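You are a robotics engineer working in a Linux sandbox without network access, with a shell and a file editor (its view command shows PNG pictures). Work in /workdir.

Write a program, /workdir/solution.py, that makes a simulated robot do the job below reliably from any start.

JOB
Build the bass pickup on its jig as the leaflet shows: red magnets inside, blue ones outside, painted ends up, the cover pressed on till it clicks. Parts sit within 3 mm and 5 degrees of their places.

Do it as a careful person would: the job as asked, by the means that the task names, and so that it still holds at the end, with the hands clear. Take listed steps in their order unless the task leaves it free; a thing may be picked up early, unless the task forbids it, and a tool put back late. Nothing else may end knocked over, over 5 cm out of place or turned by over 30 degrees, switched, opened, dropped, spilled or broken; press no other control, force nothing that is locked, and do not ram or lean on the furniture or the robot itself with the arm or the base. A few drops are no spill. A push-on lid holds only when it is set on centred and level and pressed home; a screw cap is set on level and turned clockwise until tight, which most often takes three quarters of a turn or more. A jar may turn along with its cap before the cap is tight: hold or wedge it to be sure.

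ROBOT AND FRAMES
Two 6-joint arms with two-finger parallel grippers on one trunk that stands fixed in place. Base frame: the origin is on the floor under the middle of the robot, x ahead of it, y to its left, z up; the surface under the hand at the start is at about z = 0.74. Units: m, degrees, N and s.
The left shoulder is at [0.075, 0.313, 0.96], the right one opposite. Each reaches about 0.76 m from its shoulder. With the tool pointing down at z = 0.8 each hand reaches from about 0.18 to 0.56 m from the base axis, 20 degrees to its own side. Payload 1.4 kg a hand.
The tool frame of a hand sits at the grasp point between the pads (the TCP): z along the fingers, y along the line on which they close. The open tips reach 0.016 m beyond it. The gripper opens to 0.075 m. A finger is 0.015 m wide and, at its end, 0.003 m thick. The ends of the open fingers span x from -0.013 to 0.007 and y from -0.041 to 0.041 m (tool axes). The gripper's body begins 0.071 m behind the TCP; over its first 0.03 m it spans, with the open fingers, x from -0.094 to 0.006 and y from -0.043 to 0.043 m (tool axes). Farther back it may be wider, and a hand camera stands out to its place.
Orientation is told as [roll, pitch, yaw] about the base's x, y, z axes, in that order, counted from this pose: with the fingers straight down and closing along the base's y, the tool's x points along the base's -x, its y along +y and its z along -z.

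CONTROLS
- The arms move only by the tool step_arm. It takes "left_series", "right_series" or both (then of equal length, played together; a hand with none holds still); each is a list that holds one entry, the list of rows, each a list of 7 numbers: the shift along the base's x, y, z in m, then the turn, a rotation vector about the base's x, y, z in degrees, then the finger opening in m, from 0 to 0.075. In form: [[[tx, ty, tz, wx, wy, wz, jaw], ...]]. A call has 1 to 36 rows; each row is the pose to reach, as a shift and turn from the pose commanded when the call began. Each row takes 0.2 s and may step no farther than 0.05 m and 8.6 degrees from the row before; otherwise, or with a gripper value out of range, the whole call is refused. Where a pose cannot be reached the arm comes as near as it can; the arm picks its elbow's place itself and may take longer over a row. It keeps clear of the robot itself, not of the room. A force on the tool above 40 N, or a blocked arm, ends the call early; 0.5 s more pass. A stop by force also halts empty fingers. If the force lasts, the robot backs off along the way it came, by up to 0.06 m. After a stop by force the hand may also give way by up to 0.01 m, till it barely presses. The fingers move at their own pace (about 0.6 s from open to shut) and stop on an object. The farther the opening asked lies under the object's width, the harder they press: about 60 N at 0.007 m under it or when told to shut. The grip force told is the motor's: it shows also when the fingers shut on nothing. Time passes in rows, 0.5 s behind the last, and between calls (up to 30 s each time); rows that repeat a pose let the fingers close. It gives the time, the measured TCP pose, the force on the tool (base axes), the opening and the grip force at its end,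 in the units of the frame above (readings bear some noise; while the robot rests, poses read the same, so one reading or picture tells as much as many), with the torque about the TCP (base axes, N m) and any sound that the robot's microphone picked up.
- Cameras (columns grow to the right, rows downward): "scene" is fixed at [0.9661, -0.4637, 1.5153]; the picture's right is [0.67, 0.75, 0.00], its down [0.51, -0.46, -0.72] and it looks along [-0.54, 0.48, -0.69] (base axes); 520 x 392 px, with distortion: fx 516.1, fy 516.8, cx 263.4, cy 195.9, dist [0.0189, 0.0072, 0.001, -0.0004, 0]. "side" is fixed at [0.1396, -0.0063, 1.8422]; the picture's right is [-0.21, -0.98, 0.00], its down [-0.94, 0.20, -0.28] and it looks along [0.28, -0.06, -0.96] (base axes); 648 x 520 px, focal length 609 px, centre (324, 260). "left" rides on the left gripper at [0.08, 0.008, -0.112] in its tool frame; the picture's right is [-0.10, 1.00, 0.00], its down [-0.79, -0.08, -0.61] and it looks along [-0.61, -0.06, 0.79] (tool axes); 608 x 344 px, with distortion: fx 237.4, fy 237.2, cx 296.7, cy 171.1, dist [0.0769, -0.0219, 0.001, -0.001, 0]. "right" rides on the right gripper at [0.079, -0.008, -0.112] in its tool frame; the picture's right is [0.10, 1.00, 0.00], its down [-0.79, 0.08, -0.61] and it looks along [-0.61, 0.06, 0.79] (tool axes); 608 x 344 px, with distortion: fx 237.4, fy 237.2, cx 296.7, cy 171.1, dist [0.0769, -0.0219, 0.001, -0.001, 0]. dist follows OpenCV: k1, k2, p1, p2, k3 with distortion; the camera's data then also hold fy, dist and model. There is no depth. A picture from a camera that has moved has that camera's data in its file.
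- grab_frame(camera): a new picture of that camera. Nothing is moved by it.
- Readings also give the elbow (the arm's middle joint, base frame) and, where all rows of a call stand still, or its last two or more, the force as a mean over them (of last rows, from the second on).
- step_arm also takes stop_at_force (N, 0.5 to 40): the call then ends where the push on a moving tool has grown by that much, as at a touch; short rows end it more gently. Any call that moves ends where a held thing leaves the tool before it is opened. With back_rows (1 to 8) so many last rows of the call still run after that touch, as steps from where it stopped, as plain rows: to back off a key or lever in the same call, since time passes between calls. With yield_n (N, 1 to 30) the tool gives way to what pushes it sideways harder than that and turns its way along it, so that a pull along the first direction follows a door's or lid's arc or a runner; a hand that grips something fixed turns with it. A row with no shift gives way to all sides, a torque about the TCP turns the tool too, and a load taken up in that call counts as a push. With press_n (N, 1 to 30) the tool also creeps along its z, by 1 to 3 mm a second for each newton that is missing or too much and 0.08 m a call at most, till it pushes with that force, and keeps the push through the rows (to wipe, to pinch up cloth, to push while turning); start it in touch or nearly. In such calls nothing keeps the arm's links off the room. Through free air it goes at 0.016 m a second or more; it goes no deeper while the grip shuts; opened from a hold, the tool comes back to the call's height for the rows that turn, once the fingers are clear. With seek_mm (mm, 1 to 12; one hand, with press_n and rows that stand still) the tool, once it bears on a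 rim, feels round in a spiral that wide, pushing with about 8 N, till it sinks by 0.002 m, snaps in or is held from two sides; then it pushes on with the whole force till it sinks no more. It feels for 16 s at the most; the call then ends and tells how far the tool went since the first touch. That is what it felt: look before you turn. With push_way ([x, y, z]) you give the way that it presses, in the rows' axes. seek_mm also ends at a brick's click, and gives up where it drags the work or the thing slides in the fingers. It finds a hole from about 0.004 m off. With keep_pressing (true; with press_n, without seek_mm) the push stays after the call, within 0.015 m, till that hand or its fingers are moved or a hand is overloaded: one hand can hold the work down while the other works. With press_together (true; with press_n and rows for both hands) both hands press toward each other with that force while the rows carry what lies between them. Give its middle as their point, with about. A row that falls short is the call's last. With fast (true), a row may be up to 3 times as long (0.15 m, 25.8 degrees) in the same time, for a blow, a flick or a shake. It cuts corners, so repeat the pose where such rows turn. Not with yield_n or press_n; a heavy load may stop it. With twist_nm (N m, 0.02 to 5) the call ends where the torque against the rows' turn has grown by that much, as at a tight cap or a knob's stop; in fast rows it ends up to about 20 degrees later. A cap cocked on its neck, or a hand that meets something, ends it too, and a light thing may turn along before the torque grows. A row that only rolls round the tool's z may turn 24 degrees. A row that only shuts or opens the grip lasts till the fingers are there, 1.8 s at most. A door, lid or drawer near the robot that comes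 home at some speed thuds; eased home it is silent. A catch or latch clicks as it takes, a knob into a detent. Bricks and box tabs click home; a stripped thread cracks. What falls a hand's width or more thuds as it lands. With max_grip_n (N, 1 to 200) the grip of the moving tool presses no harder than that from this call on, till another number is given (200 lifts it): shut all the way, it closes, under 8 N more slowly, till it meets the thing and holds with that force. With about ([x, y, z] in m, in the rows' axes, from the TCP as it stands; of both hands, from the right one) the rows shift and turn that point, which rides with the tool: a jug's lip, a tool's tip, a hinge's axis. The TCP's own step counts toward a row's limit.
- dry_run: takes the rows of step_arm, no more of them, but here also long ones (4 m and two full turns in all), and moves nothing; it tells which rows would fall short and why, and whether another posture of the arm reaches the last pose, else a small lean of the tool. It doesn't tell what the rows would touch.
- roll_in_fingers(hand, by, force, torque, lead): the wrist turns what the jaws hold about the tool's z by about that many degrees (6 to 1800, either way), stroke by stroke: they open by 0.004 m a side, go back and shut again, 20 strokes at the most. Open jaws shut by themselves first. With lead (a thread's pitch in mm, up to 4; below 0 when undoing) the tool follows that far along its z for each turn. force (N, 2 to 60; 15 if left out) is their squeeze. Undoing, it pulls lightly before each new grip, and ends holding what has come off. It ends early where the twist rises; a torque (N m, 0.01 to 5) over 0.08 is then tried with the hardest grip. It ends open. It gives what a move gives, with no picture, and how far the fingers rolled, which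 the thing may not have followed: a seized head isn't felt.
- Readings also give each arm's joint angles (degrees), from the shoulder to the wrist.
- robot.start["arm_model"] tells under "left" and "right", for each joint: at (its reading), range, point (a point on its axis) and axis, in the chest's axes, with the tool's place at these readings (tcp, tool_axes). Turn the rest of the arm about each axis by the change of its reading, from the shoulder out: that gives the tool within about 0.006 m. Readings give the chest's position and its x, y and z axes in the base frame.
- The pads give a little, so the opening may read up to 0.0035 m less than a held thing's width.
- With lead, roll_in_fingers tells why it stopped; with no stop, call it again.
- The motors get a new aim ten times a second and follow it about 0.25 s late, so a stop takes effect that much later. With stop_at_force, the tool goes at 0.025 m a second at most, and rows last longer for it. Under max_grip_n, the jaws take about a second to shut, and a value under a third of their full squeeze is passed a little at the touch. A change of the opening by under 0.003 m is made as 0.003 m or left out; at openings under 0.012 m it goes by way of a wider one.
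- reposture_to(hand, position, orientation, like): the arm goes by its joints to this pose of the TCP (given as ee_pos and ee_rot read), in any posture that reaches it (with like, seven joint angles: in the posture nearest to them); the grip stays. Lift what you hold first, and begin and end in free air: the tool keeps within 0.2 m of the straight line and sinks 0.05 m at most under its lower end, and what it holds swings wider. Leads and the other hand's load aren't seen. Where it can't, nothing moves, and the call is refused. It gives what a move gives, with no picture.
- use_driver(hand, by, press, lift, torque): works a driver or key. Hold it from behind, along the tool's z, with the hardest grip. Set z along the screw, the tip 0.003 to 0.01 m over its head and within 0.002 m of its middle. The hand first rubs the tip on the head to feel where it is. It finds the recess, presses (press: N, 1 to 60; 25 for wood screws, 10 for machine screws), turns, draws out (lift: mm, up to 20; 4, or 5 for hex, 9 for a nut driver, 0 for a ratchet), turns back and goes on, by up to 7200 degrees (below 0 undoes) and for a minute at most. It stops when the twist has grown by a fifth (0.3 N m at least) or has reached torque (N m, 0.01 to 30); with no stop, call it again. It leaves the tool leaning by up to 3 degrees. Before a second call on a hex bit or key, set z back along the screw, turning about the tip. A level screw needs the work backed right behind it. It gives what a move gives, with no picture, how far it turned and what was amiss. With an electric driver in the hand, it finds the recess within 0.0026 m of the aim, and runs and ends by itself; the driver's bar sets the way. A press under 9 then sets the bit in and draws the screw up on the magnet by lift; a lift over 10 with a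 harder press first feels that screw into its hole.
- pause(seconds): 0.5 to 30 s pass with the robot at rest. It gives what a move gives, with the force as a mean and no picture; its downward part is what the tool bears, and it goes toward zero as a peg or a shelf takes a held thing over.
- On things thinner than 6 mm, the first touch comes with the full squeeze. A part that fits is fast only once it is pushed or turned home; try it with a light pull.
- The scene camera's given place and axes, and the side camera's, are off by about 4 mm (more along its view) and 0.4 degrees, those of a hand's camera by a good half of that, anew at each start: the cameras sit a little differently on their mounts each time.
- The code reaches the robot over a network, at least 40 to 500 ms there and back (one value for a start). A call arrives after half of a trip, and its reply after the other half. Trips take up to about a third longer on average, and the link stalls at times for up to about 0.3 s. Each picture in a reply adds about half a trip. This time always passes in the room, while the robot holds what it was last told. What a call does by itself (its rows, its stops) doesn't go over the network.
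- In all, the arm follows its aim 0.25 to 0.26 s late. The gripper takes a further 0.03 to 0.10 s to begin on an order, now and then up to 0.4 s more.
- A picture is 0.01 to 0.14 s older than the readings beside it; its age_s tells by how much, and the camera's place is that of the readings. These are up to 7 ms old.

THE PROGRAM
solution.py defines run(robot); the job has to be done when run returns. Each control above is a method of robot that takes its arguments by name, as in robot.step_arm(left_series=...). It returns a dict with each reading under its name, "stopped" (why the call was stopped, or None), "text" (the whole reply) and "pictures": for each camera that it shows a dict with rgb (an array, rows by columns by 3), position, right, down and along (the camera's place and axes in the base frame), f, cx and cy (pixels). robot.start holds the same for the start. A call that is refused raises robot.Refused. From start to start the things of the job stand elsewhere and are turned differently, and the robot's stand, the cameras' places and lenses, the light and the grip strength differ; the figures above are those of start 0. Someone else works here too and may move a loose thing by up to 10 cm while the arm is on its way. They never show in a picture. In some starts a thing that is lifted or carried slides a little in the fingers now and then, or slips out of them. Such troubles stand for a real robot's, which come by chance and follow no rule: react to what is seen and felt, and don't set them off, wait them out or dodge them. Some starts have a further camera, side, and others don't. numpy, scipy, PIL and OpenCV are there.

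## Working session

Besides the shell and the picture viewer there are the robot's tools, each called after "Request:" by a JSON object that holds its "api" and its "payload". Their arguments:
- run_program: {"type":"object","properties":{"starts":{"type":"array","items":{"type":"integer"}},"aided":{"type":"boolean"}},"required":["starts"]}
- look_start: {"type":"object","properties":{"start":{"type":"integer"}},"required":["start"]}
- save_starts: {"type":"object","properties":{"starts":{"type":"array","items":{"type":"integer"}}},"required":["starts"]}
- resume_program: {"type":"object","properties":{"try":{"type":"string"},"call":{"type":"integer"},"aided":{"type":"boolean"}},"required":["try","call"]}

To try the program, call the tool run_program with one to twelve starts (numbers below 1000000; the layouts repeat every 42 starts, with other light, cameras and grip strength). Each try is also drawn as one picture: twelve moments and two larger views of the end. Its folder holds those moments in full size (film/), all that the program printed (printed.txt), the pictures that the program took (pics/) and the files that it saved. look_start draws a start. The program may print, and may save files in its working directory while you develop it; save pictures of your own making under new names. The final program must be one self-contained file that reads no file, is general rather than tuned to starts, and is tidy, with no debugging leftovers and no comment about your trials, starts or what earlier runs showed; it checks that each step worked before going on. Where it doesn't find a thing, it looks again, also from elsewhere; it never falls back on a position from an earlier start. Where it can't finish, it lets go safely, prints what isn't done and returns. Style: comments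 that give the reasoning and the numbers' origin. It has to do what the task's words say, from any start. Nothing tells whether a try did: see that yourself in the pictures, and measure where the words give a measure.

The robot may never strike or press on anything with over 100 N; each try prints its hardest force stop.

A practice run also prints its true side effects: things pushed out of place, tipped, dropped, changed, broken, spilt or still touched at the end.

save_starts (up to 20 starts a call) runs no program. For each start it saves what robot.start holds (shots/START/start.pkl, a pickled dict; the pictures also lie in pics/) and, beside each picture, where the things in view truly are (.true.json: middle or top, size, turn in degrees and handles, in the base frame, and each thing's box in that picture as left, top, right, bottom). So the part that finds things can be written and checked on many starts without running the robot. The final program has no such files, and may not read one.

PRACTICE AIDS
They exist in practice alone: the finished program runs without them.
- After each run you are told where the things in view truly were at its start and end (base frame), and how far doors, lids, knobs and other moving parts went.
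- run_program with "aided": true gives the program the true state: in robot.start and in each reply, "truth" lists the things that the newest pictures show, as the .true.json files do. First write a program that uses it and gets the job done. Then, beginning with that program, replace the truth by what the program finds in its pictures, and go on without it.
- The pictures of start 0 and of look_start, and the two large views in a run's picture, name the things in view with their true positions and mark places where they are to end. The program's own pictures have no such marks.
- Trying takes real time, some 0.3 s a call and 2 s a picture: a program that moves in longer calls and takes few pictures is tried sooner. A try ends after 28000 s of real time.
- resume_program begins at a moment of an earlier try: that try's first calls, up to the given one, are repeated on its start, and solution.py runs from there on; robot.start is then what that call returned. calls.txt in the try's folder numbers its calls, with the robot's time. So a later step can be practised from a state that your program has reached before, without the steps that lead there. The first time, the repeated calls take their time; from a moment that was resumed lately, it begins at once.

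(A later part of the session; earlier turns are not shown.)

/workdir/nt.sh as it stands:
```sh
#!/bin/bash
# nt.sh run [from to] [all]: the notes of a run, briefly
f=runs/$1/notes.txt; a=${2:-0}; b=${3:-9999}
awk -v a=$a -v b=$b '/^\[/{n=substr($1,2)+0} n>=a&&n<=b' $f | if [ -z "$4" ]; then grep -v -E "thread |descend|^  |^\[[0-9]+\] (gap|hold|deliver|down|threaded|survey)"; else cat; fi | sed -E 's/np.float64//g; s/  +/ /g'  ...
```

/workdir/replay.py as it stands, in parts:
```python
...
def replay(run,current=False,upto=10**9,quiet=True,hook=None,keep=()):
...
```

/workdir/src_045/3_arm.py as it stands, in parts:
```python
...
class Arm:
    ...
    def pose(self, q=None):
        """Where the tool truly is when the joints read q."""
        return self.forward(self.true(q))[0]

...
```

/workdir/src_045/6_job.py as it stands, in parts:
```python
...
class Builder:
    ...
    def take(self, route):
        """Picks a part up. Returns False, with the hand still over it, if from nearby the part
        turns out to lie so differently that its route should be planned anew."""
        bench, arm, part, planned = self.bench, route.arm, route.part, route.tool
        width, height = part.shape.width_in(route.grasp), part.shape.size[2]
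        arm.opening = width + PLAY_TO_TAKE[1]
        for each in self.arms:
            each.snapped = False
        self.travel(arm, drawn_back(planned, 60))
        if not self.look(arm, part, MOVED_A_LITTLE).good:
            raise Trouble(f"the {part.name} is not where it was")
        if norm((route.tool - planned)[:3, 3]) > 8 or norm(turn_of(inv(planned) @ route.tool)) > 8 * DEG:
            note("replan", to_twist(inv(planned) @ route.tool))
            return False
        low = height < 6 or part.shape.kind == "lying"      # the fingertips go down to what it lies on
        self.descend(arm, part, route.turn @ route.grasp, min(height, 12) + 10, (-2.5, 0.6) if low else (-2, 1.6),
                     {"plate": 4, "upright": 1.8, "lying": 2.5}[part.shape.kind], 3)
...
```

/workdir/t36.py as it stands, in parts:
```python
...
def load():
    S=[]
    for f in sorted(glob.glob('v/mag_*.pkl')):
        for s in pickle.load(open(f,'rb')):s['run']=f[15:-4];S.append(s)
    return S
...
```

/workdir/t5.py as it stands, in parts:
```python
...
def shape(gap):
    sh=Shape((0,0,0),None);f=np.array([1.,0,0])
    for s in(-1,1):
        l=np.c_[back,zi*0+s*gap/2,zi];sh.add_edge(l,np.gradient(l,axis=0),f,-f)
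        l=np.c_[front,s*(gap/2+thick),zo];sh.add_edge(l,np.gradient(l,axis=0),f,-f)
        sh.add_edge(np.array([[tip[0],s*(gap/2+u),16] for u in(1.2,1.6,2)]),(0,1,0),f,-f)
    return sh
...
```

View /workdir/v/m.png

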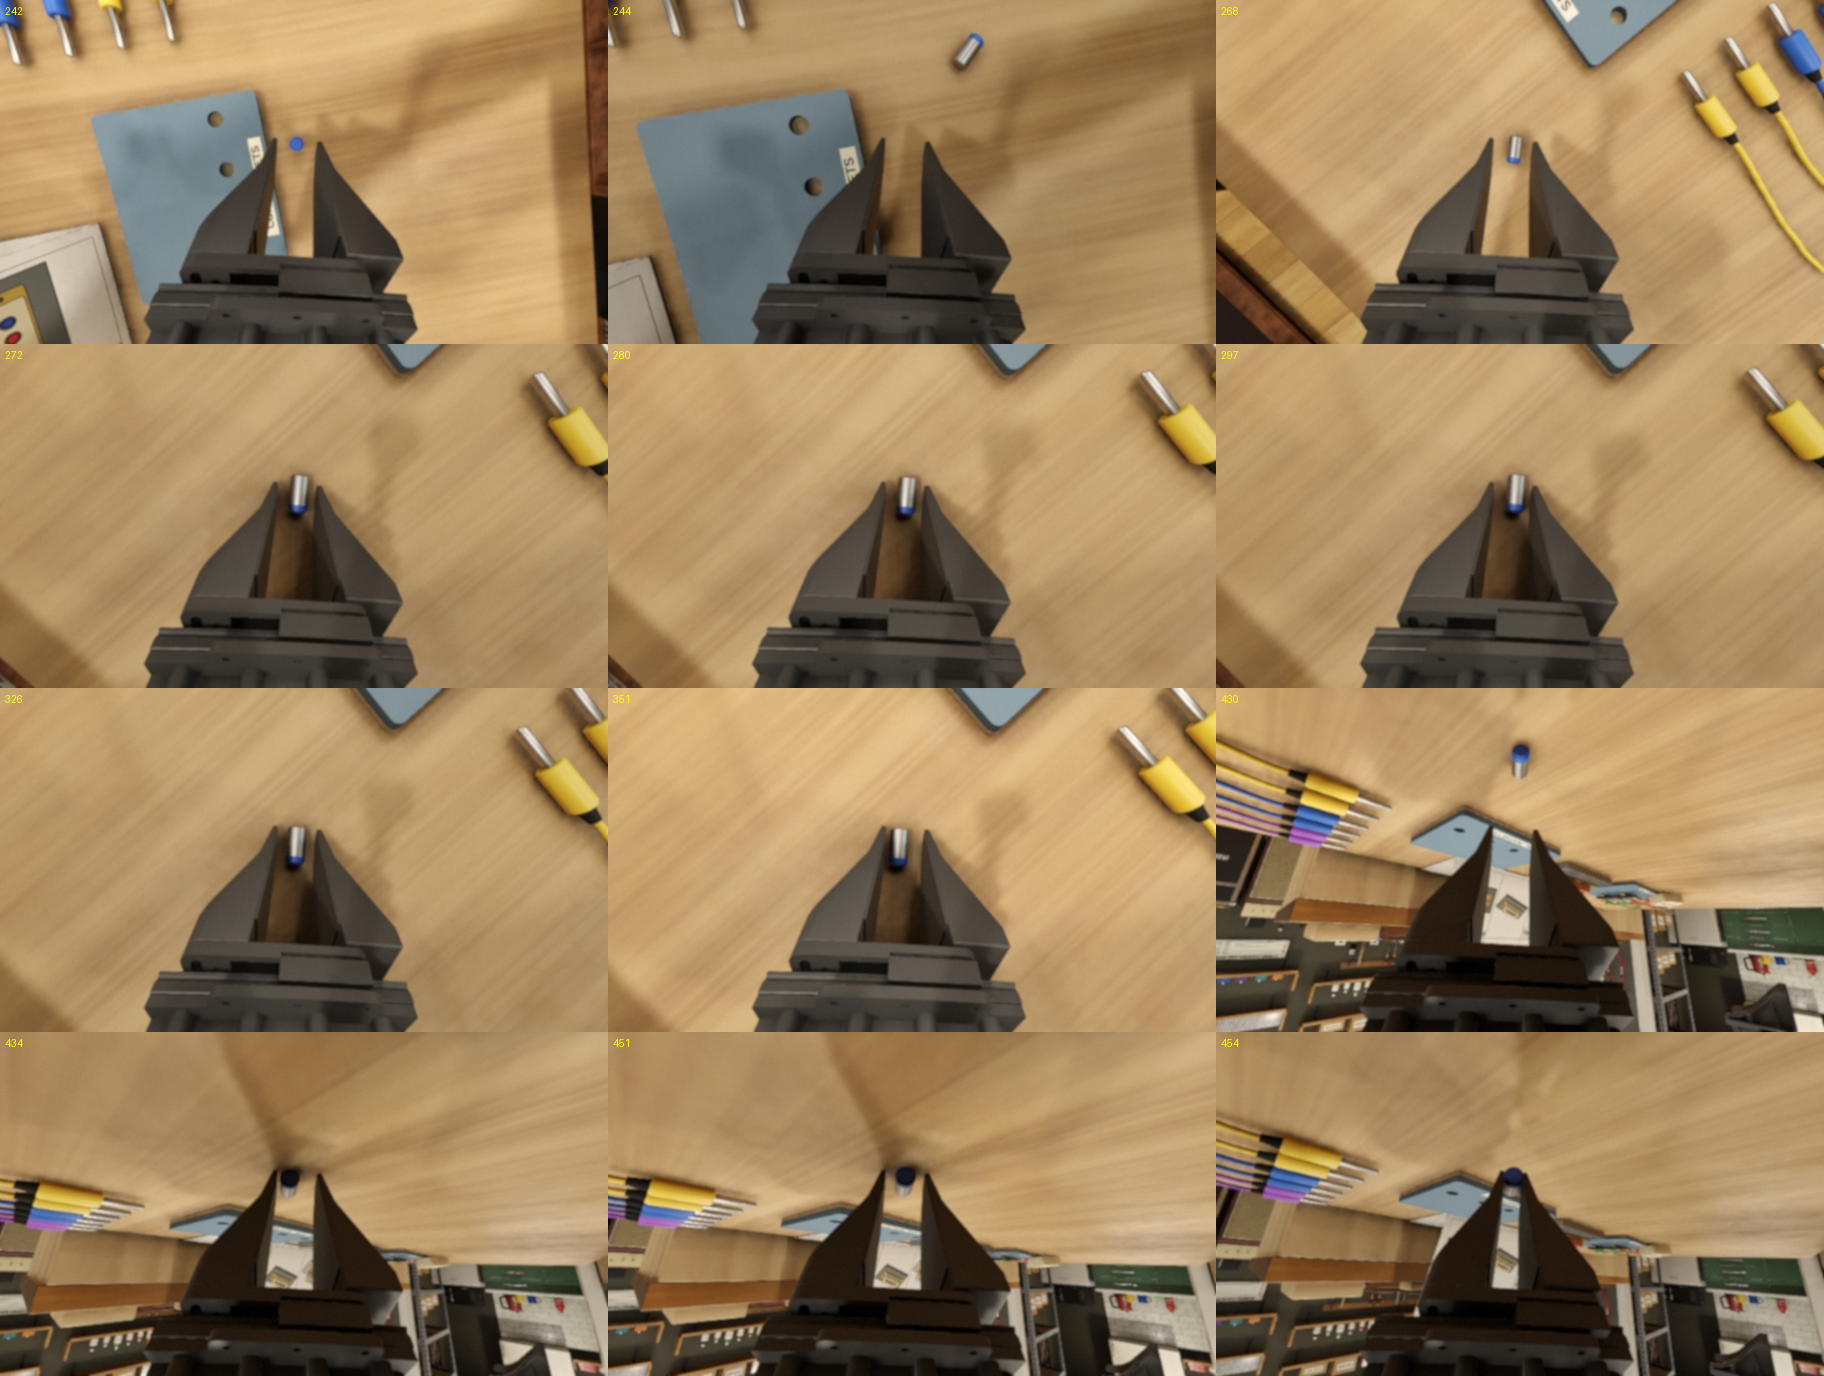

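```bash
cd /workdir && sed -n 205,216p runs/045_start246/calls.txt | tr '\n' ';'; echo; sed -n 404,430p runs/045_start246/calls.txt | tr '\n' ';'; cp solution.py frozen/solution_045.py; ./build.sh; grep -n "note(" src/6_job.py | cut -c1-200
```

```text
205 436.6 s step_arm;206 436.8 s grab_frame;207 445.1 s step_arm;208 445.2 s grab_frame;209 448.0 s step_arm;210 448.1 s grab_frame;211 450.1 s step_arm;212 452.3 s step_arm;213 453.8 s step_arm;214 458.4 s step_arm;215 458.6 s grab_frame;216 462.0 s step_arm;
404 838.3 s grab_frame;405 840.8 s step_arm;406 841.0 s grab_frame;407 842.9 s step_arm;408 845.1 s step_arm;409 845.2 s grab_frame;410 850.4 s step_arm;411 852.4 s step_arm;412 852.5 s grab_frame;413 855.7 s step_arm;414 857.4 s step_arm;415 858.8 s step_arm;416 861.0 s step_arm;417 862.5 s step_arm;418 866.4 s step_arm;419 866.5 s grab_frame;420 870.3 s step_arm;421 870.4 s grab_frame;422 873.9 s step_arm;423 874.1 s grab_frame;424 877.8 s step_arm;425 878.7 s reposture_to;426 883.5 s step_arm;427 883.7 s grab_frame;428 887.4 s step_arm;429 887.5 s grab_frame;430 890.9 s step_arm;2169 solution.py
129:                    note("survey", *[f"\n  {t.name} {t.pose[:3, 3].round(1)} {yaw_of(t.pose) / DEG:.0f} {tilt_of(t.pose) / DEG:.0f}" for t in bench.known()])
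187:            note("slid", change, to_twist(inv(expected) @ fit.pose))
206:            note("replan", to_twist(inv(planned) @ route.tool))
216:        note("gap", arm.gap)
229:        note("hold", to_twist(inv(hold) @ arm.hold))
248:            note("descend", part.name, error, error @ closing)
272:            note("deliver", cost, drop, tilt_of(turn) / DEG)
300:            note("down", *seat.offset_of(arm.pose() @ arm.hold, shape))
319:        note("deliver", cost, drop)
328:        note("down", pose[:3, 3], tilt_of(pose) / DEG)
336:            note("left", part.name, part.pose[:3, 3])
355:        note("thread", off, change / DEG)
384:                note("threaded")
391:        note("missed")
408:        note("press", arm.name, gap, tilt_of(tool) / DEG - 180, cost)
430:            note("pushed", force, arm.reply[arm.name + "_wrist_force"], arm.swell, point(inv(part.pose) @ arm.pose(), corner))
444:        note("drag", part.name, way, gains.sum(0).round())
449:            note("dragged", (arm.pose() - start)[:3, 3])
476:        note("route", route.part.name, describe(route))
500:            note("left", part.name, beside, above, turned / DEG)
519:            note("top plate", to_twist(inv(seat.pose) @ part.pose))
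546:                note("TROUBLE", trouble)
```

```bash
cd /workdir && grep -n -A24 "def descend" src/6_job.py; cat > t84.py <<'E'
"""t84.py out runs...: how far descents end above their aim (readings only), and above the goal as seen"""
import sys,pickle,numpy as np
from replay import replay
out=[]
for run in sys.argv[2:]:
    def hook(g):
        od,os_,on=g['Builder'].descend,g['Arm'].slide_to,g['note'];st={}
        def descend(self,arm,part,tool,rise,heights,along,across):
            st.update(k=0,heights=heights,part=part,arm=arm,up=(g['drawn_back'](part.pose@tool,1)-part.pose@tool)[:3,3]);return od(self,arm,part,tool,rise,heights,along,across)
        def slide(self,pose,*a,**k):
            r=os_(self,pose,*a,**k);st['miss']=(self.pose()-pose)[:3,3];return r
        def note(*a):
            if a[0]=='descend':
                out.append((run,g['_STATE']['calls'],a[1],st['part'].shape.kind,st['heights'],st['k'],st['miss']@st['up'],a[2]@st['up'],st['arm'].reply[st['arm'].name+'_wrist_force'][2]));st['k']+=1
        g['Builder'].descend,g['Arm'].slide_to,g['note']=descend,slide,note
    replay(run,False,hook=hook);pickle.dump(out,open(sys.argv[1],'wb'))
E
(OMP_NUM_THREADS=1 python t84.py d0.pkl $(cd runs; ls -d 039_* 041_*) > /dev/null 2>&1 & OMP_NUM_THREADS=1 python t84.py d1.pkl $(cd runs; ls -d 042_* 043_*) >/dev/null 2>&1 &); sleep 570; python -c "
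import pickle
for f in ('d0.pkl','d1.pkl'): print(len({d[0] for d in pickle.load(open(f,'rb'))}))"
```

```text
232:    def descend(self, arm, part, tool, rise, heights, along, across):
233-        """Brings the empty hand down by rise to a pose in the part's axes: to between two heights
234-        from it, and within so much along and across the fingers. What a descent misses is
235-        allowed for in the next. A hand that stays a little high all the same has met what the
236-        part lies on, so the bounds widen."""
237-        (low, high), allowance = heights, np.zeros(3)
238-        up = (drawn_back(part.pose @ tool, 1) - part.pose @ tool)[:3, 3]
239-        middle = (low + high) / 2 * up
240-        for attempt in range(7):
241-            self.must(arm, arm.slide_to(drawn_back(part.pose @ tool, rise)))
242-            fit = self.look(arm, part, MOVED_A_LITTLE)
243-            if not fit.good and (attempt or fit.seen > 0.5 and fit.colour < 0.1):
244-                raise Trouble(f"the {part.name} is not where it was")
245-            self.must(arm, arm.slide_to(rigid(allowance + middle) @ part.pose @ tool, free=low + high > -1))
246-            self.look(arm, part)
247-            error, closing = point(arm.pose(), FINGERTIP) - point(part.pose @ tool, FINGERTIP), arm.pose()[:3, 1]
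248-            note("descend", part.name, error, error @ closing)
249-            if (low - 0.25 * attempt < error @ up < high + 0.4 * attempt and abs(error @ closing) < across
250-                    and abs(error @ np.cross(closing, up)) < along + 0.2 * attempt):
251-                return
252-            allowance -= 0.5 * np.clip(error - middle, -4, 4)
253-        raise Trouble(f"the fingers do not get down to the {part.name}")
254-
255-    # -- setting it down
256-
4
4
```

```bash
cd /workdir && cat > t85.py <<'E'
import glob,re,collections
for d in sorted(glob.glob('runs/039_*')+glob.glob('runs/04[1-3]_*')):
    seq=[];route=''
    for l in list(open(d+'/notes.txt'))+['x']:
        if ' descend ' in l:
            v=[float(x) for x in re.findall(r'-?\d+\.\d+',l)];seq.append(v[2]);name=l.split('descend ')[1].split(' [')[0];call=l.split()[0]
        elif '!!' not in l:
            if len(seq)>=3:print(d[5:],call,route[:75],seq)
            seq=[]
            if ' route ' in l or ' press ' in l:route=l.split('] ')[1].strip()
E
python t85.py; sleep 500
```

```text
039_start113 [39] route baseplate left c0.3 lean-8 x-10 z-1.0 yaw-21 [0.87, 1.14, 0.96, 1.23, 1.08]
039_start113 [76] route baseplate left c2.6 lean-12 x-10 z-0.4 yaw-23 [0.86, 0.84, 0.8]
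039_start113 [239] route blue magnet left c1.4 lean-36 x1 z5.2 yaw-91 ->rest [330.00   0.00] [0.73, 0.97, 0.98, 0.88]
039_start122 [205] route blue magnet right c1.4 lean-36 x1 z5.2 yaw32 ->rest [330.00 -40.00] [0.94, 0.99, 1.16, 1.38, 1.53, 1.44, 1.72]
039_start122 [254] route blue magnet right c3.0 lean-44 x-0 z6.0 yaw41 ->rest [310.00  40.00] [1.11, 1.37, 1.39, 1.45, 1.82, 1.69, 2.02]
039_start122 [299] route blue magnet right c4.1 lean-40 x5 z5.6 yaw40 ->rest [ 330.00 -120.00] [0.98, 0.99, 1.1, 1.23, 1.29, 1.31]
039_start131 [185] route blue magnet right c1.4 lean-36 x1 z5.2 yaw-3 ->rest [330.00 -60.00] [-0.08, -0.04, 0.16]
039_start155 [242] route top plate left c0.0 lean-0 x-10 z-2.0 yaw2 [1.69, -3.84, -0.7]
039_start164 [184] route blue magnet right c1.7 lean-36 x1 z5.2 yaw33 ->rest [330.00 -40.00] [1.08, 1.23, 1.57, 1.4, 1.64, 1.66, 1.55]
039_start164 [235] route blue magnet right c2.4 lean-40 x0 z5.6 yaw33 ->rest [ 330.00 -120.00] [1.27, 1.29, 1.54, 1.81, 1.64, 1.65, 1.87]
039_start164 [405] route cover right c1.7 lean-4 x-10 z14.5 yaw90 [-5.42, 3.93, 3.09, 1.2]
039_start179 [94] route red magnet right c1.9 lean24 x-2 z15.9 yaw89 [-1.2, -0.79, -0.12]
039_start95 [141] route blue magnet right c6.5 lean4 x-0 z12.5 yaw-1 ->rest [390.00   0.00] [2.37, 1.96, -0.64]
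039_start95 [345] route cover right c6.3 lean-44 x-10 z19.2 yaw89 [2.95, 1.82, 0.68]
041_start200 [87] route blue magnet right c0.0 lean4 x-0 z12.5 yaw-0 [-2.42, 2.47, 0.54]
041_start202 [29] route baseplate right c7.5 lean-28 x-18 z4.8 yaw74 [1.12, 1.65, 1.22]
041_start202 [287] route cover right c3.0 lean-28 x-10 z17.5 yaw-1 [7.4, 4.32, -6.53, -4.17, 0.58]
041_start203 [212] route top plate left c6.4 lean-4 x-10 z-1.5 yaw1 ->rest [370.00 -20.00] [0.77, 1.17, 0.72]
041_start204 [161] route red magnet right c0.3 lean12 x-1 z15.6 yaw-0 [-2.06, -0.95, 3.73, 1.62]
041_start204 [197] route red magnet right c0.3 lean16 x-1 z15.7 yaw45 [0.45, 2.45, -1.16]
041_start204 [299] route cover left c1.5 lean-20 x-10 z12.6 yaw-81 [3.02, -3.48, -1.16, -0.67]
041_start206 [31] route baseplate left c2.1 lean-20 x-10 z0.6 yaw36 [1.11, 1.04, 1.06]
041_start207 [284] route red magnet right c2.2 lean-0 x0 z17.5 yaw120 [2.41, 2.19, 0.56]
041_start207 [325] route blue magnet right c0.0 lean4 x-0 z12.5 yaw0 [-2.17, 2.13, 0.32]
041_start208 [31] route baseplate left c0.9 lean-12 x-10 z-0.4 yaw-25 [1.27, 1.18, 0.73]
041_start208 [123] route red magnet left c0.8 lean20 x-2 z15.8 yaw-164 [-4.07, 2.53, -2.36, 3.95, 0.55]
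041_start210 [205] route blue magnet left c1.9 lean16 x-1 z12.7 yaw15 [-5.24, 4.34, 1.37]
041_start211 [168] route blue magnet right c0.0 lean4 x-0 z12.5 yaw2 [-1.92, -1.17, 0.33]
042_start213 [210] route red magnet left c4.0 lean32 x-2 z16.2 yaw75 [-1.28, 7.21, -1.1, 0.49]
042_start214 [33] route baseplate right c3.1 lean-4 x-10 z1.8 yaw91 [1.44, 1.16, 1.1, 1.13]
042_start215 [190] route blue magnet right c1.4 lean-36 x1 z5.2 yaw-1 ->rest [330.00 -60.00] [-0.31, -0.05, 0.08]
042_start216 [91] route blue magnet right c0.0 lean4 x-0 z12.5 yaw0 [-1.61, -1.51, 1.3]
042_start217 [226] route top plate left c0.0 lean-0 x-10 z-2.0 yaw-11 [1.87, -3.0, -1.22]
042_start218 [191] route red magnet right c1.5 lean20 x-2 z15.8 yaw-75 [1.66, 2.33, 4.9, 4.59, -0.44]
042_start219 [172] route blue magnet right c1.7 lean16 x-1 z14.7 yaw120 [-4.74, 2.28, 3.9, 0.23]
042_start220 [87] route red magnet left c0.0 lean4 x-0 z15.5 yaw60 [-2.79, 2.47, 2.05]
042_start221 [138] route red magnet right c3.4 lean36 x-3 z16.4 yaw135 [-2.05, 2.58, -0.06]
043_start225 [196] route blue magnet right c2.0 lean16 x-1 z14.7 yaw-0 [-1.62, 3.51, 1.63]
043_start226 [181] route blue magnet left c2.0 lean28 x-2 z13.0 yaw60 [-6.1, 3.26, 2.21]
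043_start226 [245] route cover left c0.6 lean-4 x-10 z10.5 yaw-6 [-3.55, 2.74, 2.28]
043_start230 [311] route cover left c7.4 lean44 x-10 z19.2 yaw89 [-5.09, 4.85, 1.0]
043_start231 [197] route top plate left c2.3 lean-20 x-10 z0.6 yaw0 [2.06, -4.29, -0.66]
043_start232 [136] route blue magnet right c5.4 lean4 x-0 z12.5 yaw-0 ->rest [390.00   0.00] [-2.65, 2.38, 0.95]
043_start232 [246] route blue magnet left c11.2 lean-36 x3 z13.4 yaw-30 [1.98, -3.34, 2.98, 1.49]
043_start232 [336] route cover left c3.8 lean4 x-10 z10.5 yaw-2 [-5.2, 3.26, 2.74, -0.74]
043_start234 [270] press left 24.10 -28.00 3.57 [1.42, 3.04, 0.24, 0.31]
```

```bash
cd /workdir && sleep 400; cat > t86.py <<'E'
import pickle,numpy as np,collections
D=sum([pickle.load(open(f,'rb')) for f in ('d0.pkl','d1.pkl')],[]);print(len({d[0] for d in D}),'runs')
G=collections.defaultdict(list)
for d in D:G[d[4],d[3],min(d[5],2)].append(d)
for k,v in sorted(G.items()):
    m=np.array([d[6] for d in v]);e=np.array([d[7] for d in v]);f=np.array([d[8] for d in v])
    print(k,len(v),'miss',np.percentile(m,[0,10,50,90,100]).round(1),'err',np.percentile(e,[0,50,100]).round(1),'fz',np.percentile(f,[0,50,100]).round(1))
for d in D:
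    if d[6]>3:print(d[:6],np.round(d[6:],1))
E
python t86.py
```

```text
23 runs
((-3, 0.6), 'plate', 0) 23 miss [0.2 0.8 1.2 2.3 3.4] err [-0.6  0.2  1.5] fz [-0.4  2.3  6.7]
((-3, 0.6), 'plate', 1) 3 miss [-0.1  0.1  1.   1.2  1.3] err [0.1 0.3 0.4] fz [1.9 2.3 3.7]
((-2.5, 0.6), 'lying', 0) 18 miss [-0.1  0.5  1.3  2.   2.3] err [-1.6  0.3  1.3] fz [ 0.4  4.8 11.2]
((-2.5, 0.6), 'lying', 1) 12 miss [-0.6 -0.4  1.5  2.2  2.8] err [-0.7  0.8  1.4] fz [ 3.6  6.2 14.5]
((-2.5, 0.6), 'lying', 2) 28 miss [1.3 3.  5.4 8.5 9.4] err [0.1 1.5 2. ] fz [ 4.8 10.  15.1]
((-2.5, 0.6), 'plate', 0) 50 miss [-4.4 -1.   0.1  2.2  2.8] err [-5.2 -0.9  1.8] fz [-0.2  1.3  5.9]
((-2.5, 0.6), 'plate', 1) 9 miss [-3.4 -3.   0.9  2.6  2.9] err [-3.8  0.4  1.4] fz [0.1 1.3 6.3]
((-2.5, 0.6), 'plate', 2) 8 miss [-0.9 -0.7  3.9  5.3  6.2] err [-1.2  1.   1.6] fz [ 0.8  4.6 10.7]
((-2, 1.6), 'plate', 0) 50 miss [-5.2 -1.3 -0.2  1.2  3.7] err [-5.5 -0.5  3. ] fz [-0.4  0.9  3.2]
((-2, 1.6), 'plate', 1) 5 miss [-2.2 -1.5  0.3  1.1  1.3] err [-0.2  1.3  4. ] fz [0.4 1.1 1.7]
((-2, 1.6), 'plate', 2) 3 miss [1.1 1.2 1.4 1.5 1.5] err [0.7 1.2 3.1] fz [0.9 1.  1.5]
((-2, 1.6), 'upright', 0) 95 miss [-4.4 -1.5 -0.3  1.2  3.8] err [-4.7 -0.3  3.7] fz [-0.5  1.   4.1]
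((-2, 1.6), 'upright', 1) 21 miss [-2.9 -1.5 -0.2  1.7  5.5] err [-1.5  0.3  7.2] fz [0.  0.9 3.3]
((-2, 1.6), 'upright', 2) 13 miss [-1.7 -1.1  0.1  5.6  8. ] err [-1.1  0.5  4.9] fz [-0.6  1.3  2.2]
('039_start113', 31, 'baseplate', 'plate', (-2.5, 0.6), 2) [4.2 0.9 6.1]
('039_start113', 35, 'baseplate', 'plate', (-2.5, 0.6), 3) [4.9 1.3 7.9]
('039_start113', 39, 'baseplate', 'plate', (-2.5, 0.6), 4) [ 6.2  1.1 10.7]
('039_start113', 76, 'baseplate', 'plate', (-2.5, 0.6), 2) [3.6 0.8 6.5]
('039_start113', 235, 'blue magnet', 'lying', (-2.5, 0.6), 2) [3.1 1.  6. ]
('039_start113', 239, 'blue magnet', 'lying', (-2.5, 0.6), 3) [3.3 0.9 4.8]
('039_start122', 193, 'blue magnet', 'lying', (-2.5, 0.6), 3) [3.9 1.4 7.9]
('039_start122', 197, 'blue magnet', 'lying', (-2.5, 0.6), 4) [ 5.6  1.5 10.4]
('039_start122', 201, 'blue magnet', 'lying', (-2.5, 0.6), 5) [ 6.4  1.4 10.2]
('039_start122', 205, 'blue magnet', 'lying', (-2.5, 0.6), 6) [ 8.7  1.7 11.2]
('039_start122', 238, 'blue magnet', 'lying', (-2.5, 0.6), 2) [3.6 1.4 9.7]
('039_start122', 242, 'blue magnet', 'lying', (-2.5, 0.6), 3) [5.3 1.5 8.9]
('039_start122', 246, 'blue magnet', 'lying', (-2.5, 0.6), 4) [6.7 1.8 9.8]
('039_start122', 250, 'blue magnet', 'lying', (-2.5, 0.6), 5) [ 8.   1.7 13. ]
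('039_start122', 254, 'blue magnet', 'lying', (-2.5, 0.6), 6) [ 9.4  2.  12.6]
('039_start122', 287, 'blue magnet', 'lying', (-2.5, 0.6), 2) [3.5 1.1 9. ]
('039_start122', 291, 'blue magnet', 'lying', (-2.5, 0.6), 3) [4.2 1.2 7.9]
('039_start122', 295, 'blue magnet', 'lying', (-2.5, 0.6), 4) [5.9 1.3 9. ]
('039_start122', 299, 'blue magnet', 'lying', (-2.5, 0.6), 5) [ 6.8  1.3 11.5]
('039_start131', 120, 'red magnet', 'upright', (-2, 1.6), 0) [3.8 3.7 1.5]
('039_start164', 168, 'blue magnet', 'lying', (-2.5, 0.6), 2) [3.7 1.6 5.8]
('039_start164', 172, 'blue magnet', 'lying', (-2.5, 0.6), 3) [4.9 1.4 6.6]
('039_start164', 176, 'blue magnet', 'lying', (-2.5, 0.6), 4) [ 6.2  1.6 10.8]
('039_start164', 180, 'blue magnet', 'lying', (-2.5, 0.6), 5) [ 7.9  1.7 11.3]
('039_start164', 184, 'blue magnet', 'lying', (-2.5, 0.6), 6) [ 8.4  1.6 14.1]
('039_start164', 219, 'blue magnet', 'lying', (-2.5, 0.6), 2) [3.4 1.5 6.1]
('039_start164', 223, 'blue magnet', 'lying', (-2.5, 0.6), 3) [4.8 1.8 8.9]
('039_start164', 227, 'blue magnet', 'lying', (-2.5, 0.6), 4) [ 6.8  1.6 11.7]
('039_start164', 231, 'blue magnet', 'lying', (-2.5, 0.6), 5) [ 8.3  1.7 12.2]
('039_start164', 235, 'blue magnet', 'lying', (-2.5, 0.6), 6) [ 9.3  1.9 13.3]
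('039_start173', 120, 'red magnet', 'upright', (-2, 1.6), 0) [3.4 3.5 0.2]
('039_start95', 337, 'cover', 'plate', (-2, 1.6), 0) [3.7 3.  1.4]
('039_start95', 382, 'cover', 'plate', (-3, 0.6), 0) [ 3.4 -0.1 -0.4]
('042_start213', 202, 'red magnet', 'upright', (-2, 1.6), 1) [5.5 7.2 1.5]
('042_start214', 33, 'baseplate', 'plate', (-2.5, 0.6), 3) [4.2 1.5 1.6]
('042_start218', 183, 'red magnet', 'upright', (-2, 1.6), 2) [5.8 4.9 1.3]
('042_start218', 187, 'red magnet', 'upright', (-2, 1.6), 3) [8.  4.6 2. ]
('042_start218', 191, 'red magnet', 'upright', (-2, 1.6), 4) [ 4.5 -0.4  1.4]
('042_start223', 82, 'blue magnet', 'upright', (-2, 1.6), 0) [3.4 3.4 0.6]
```

```bash
cd /workdir && pkill -f t84.py; ./nt.sh 039_start122 170 215 a | cut -c1-120; ./nt.sh 039_start164 150 190 a| cut -c1-120;  ./nt.sh 039_start131 165 190 a| cut -c1-120; ./nt.sh 042_start215 170 195 a| cut -c1-120; ./nt.sh 039_start113 15 45 a| cut -c1-120
```

```text
[170] down 0.38 3.24 0.00
[175] left red magnet 0.18 -0.52 0.52
[175] route blue magnet right c1.4 lean-36 x1 z5.2 yaw32 ->rest [330.00 -40.00]
[181] descend blue magnet [-2.32 -0.38 0.94] 0.93
[185] descend blue magnet [-1.62 1.78 0.99] 2.38
[189] descend blue magnet [-0.53 0.33 1.16] 0.57
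[193] descend blue magnet [-0.71 0.49 1.38] 0.82
[197] descend blue magnet [-1.03 -1.64 1.53] -0.82
[201] descend blue magnet [1.27 1.16 1.44] 0.31
[205] descend blue magnet [0.24 0.58 1.72] 0.38
[205] TROUBLE the fingers do not get down to the blue magnet
[154] left red magnet 0.54 -1.29 0.81
[154] route blue magnet right c1.7 lean-36 x1 z5.2 yaw33 ->rest [330.00 -40.00]
[160] descend blue magnet [-4.26 0.50 1.08] 2.68
[164] descend blue magnet [-1.04 -0.35 1.23] 0.27
[168] descend blue magnet [-2.43 0.76 1.57] 1.96
[172] descend blue magnet [ 1.71 -0.22 1.40] -1.08
[176] descend blue magnet [-1.48 0.59 1.64] 1.31
[180] descend blue magnet [-0.38 0.24 1.66] 0.43
[184] descend blue magnet [-0.09 -0.51 1.55] -0.37
[184] TROUBLE the fingers do not get down to the blue magnet
[166] down 0.50 4.65 0.01
[171] left red magnet 0.25 -0.93 0.99
[171] route blue magnet right c1.4 lean-36 x1 z5.2 yaw-3 ->rest [330.00 -60.00]
[177] descend blue magnet [-5.60 1.76 -0.08] 1.56
[181] descend blue magnet [-4.12 1.02 -0.04] 0.79
[185] descend blue magnet [-2.03 0.78 0.16] 0.66
[186] gap 10.50
[188] hold [ 0.00 0.00 0.00 -0.00 -0.00 0.00]
[188] deliver 1.50 1.50
[171] down 0.85 4.60 0.00
[176] left red magnet 0.23 -0.19 0.71
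[176] route blue magnet right c1.4 lean-36 x1 z5.2 yaw-1 ->rest [330.00 -60.00]
[182] descend blue magnet [-5.47 -1.13 -0.31] -1.42
[186] descend blue magnet [-2.75 1.87 -0.05] 1.67
[190] descend blue magnet [-1.09 1.00 0.08] 0.92
[191] gap 10.40
[193] hold [ 0.00 0.00 -0.00 -0.00 -0.00 -0.00]
[193] deliver 1.50 1.50
[15] lying blue 0.92 [418.00 -58.00 740.00] -90.00
[15] survey 
 jig [471.70 48.20 740.00] -90 0 
 plate board [466.00 259.90 740.00] -87 0 
 magnet board [ 470.70 -166.90 740.00] -90 0 
 baseplate [406.10 318.90 753.20] -22 7 
 coil [ 470.60 -210.90 751.90] -65 0 
 top plate [472.40 257.50 756.80] -177 1 
 cover [476.40 187.90 749.50] -177 1 
 blue magnet [ 391.80 -176.60 740.00] 0 0 
 red magnet [464.00 -68.00 740.00] 0 0 
 red magnet [ 378.00 -239.10 740.00] 0 0 
 blue magnet [418.40 -57.60 740.10] -90 0
[15] route baseplate left c0.3 lean-8 x-10 z-1.0 yaw-21
[23] descend baseplate [-5.82 -0.99 0.87] -3.02
[27] descend baseplate [-3.34 -0.30 1.14] -1.45
[31] descend baseplate [-0.32 0.65 0.96] 0.53
[35] descend baseplate [-0.83 -0.70 1.23] -0.91
[39] descend baseplate [-0.98 -0.60 1.08] -0.87
[40] gap 41.40
[41] !! stopped in row 6 (left hand): the held thing left the tool; the commanded pose is now the measured one | []
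[41] TROUBLE the baseplate slipped out of the fingers
```

Request:
{"api": "resume_program", "payload": {"try": "045_start246", "call": 213}}

```text
start 246: the program ran to its end; ended at 454 s after 0 calls; force stops 0; side effects: none; picture: runs/046_start246/film.png
truly, at the start (base frame, m): brass baseplate middle [0.586, 0.291, 0.759], turned 114.0 degrees; copper coil middle [0.454, -0.309, 0.754], turned 172.0 degrees; short magnet middle [0.438, -0.16, 0.752], turned -65.0 degrees; tall magnet middle [0.445, -0.193, 0.753], turned 52.0 degrees; tall magnet middle [0.439, -0.111, 0.753], turned 162.0 degrees; short magnet middle [0.426, -0.248, 0.752], turned 31.0 degrees; top plate middle [0.527, 0.212, 0.759], turned 0.0 degrees; pickup cover middle [0.441, 0.306, 0.758], turned -81.0 degrees; yellow patch plug middle [0.51, -0.386, 0.747], turned 2.0 degrees; yellow patch lead middle [0.53, -0.509, 0.743]; red patch plug middle [0.51, 0.385, 0.747], turned -178.0 degrees; yellow patch plug middle [0.55, -0.386, 0.747], turned 2.0 degrees; red patch lead middle [0.531, 0.509, 0.743]; red patch plug middle [0.55, 0.385, 0.747], turned -178.0 degrees; blue patch plug middle [0.59, -0.386, 0.747], turned 2.0 degrees; magnet board middle [0.52, -0.215, 0.746], turned -90.0 degrees
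truly, at the end (base frame, m): brass baseplate middle [0.519, 0.0, 0.763], turned 90.0 degrees; copper coil middle [0.519, -0.001, 0.768], turned -90.0 degrees; short magnet middle [0.519, -0.03, 0.773], turned 68.0 degrees; tall magnet middle [0.519, 0.009, 0.774], turned 157.0 degrees; tall magnet middle [0.519, -0.01, 0.774], turned 13.0 degrees; short magnet middle [0.363, -0.311, 0.746], turned -46.0 degrees; top plate middle [0.527, 0.212, 0.759], turned 0.0 degrees; pickup cover middle [0.441, 0.306, 0.758], turned -81.0 degrees; magnet board middle [0.52, -0.215, 0.746], turned -90.0 degrees; yellow patch plug middle [0.51, -0.386, 0.747], turned 2.0 degrees; yellow patch plug middle [0.55, -0.386, 0.747], turned 2.0 degrees; blue patch plug middle [0.59, -0.386, 0.747], turned 2.0 degrees; blue patch plug middle [0.63, -0.386, 0.747], turned 2.0 degrees; pickup jig middle [0.52, 0.0, 0.753], turned -90.0 degrees; purple patch plug middle [0.67, -0.386, 0.747], turned 2.0 degrees; yellow patch lead middle [0.53, -0.509, 0.743]
truly, parts that move: middle fret slides from 0 (shut) to 2 (open) mm: 0 at the start, 0 to 0 on the way, 0 at the end
^^^^
  File "solution.py", line 2031, in run
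    builder = Builder(robot)
  File "solution.py", line 1505, in __init__
    self.arms = [Arm(robot, name, bench.belief) for name in ("left", "right")]
                 ~~~^^^^^^^^^^^^^^^^^^^^^^^^^^^
  File "solution.py", line 735, in __init__
    self.take_picture(start["pictures"][name])
                      ~~~~~~~~~~~~~~~~~^^^^^^
KeyError: 'left'

cpu 0 s, calls 0, t 453.8
```

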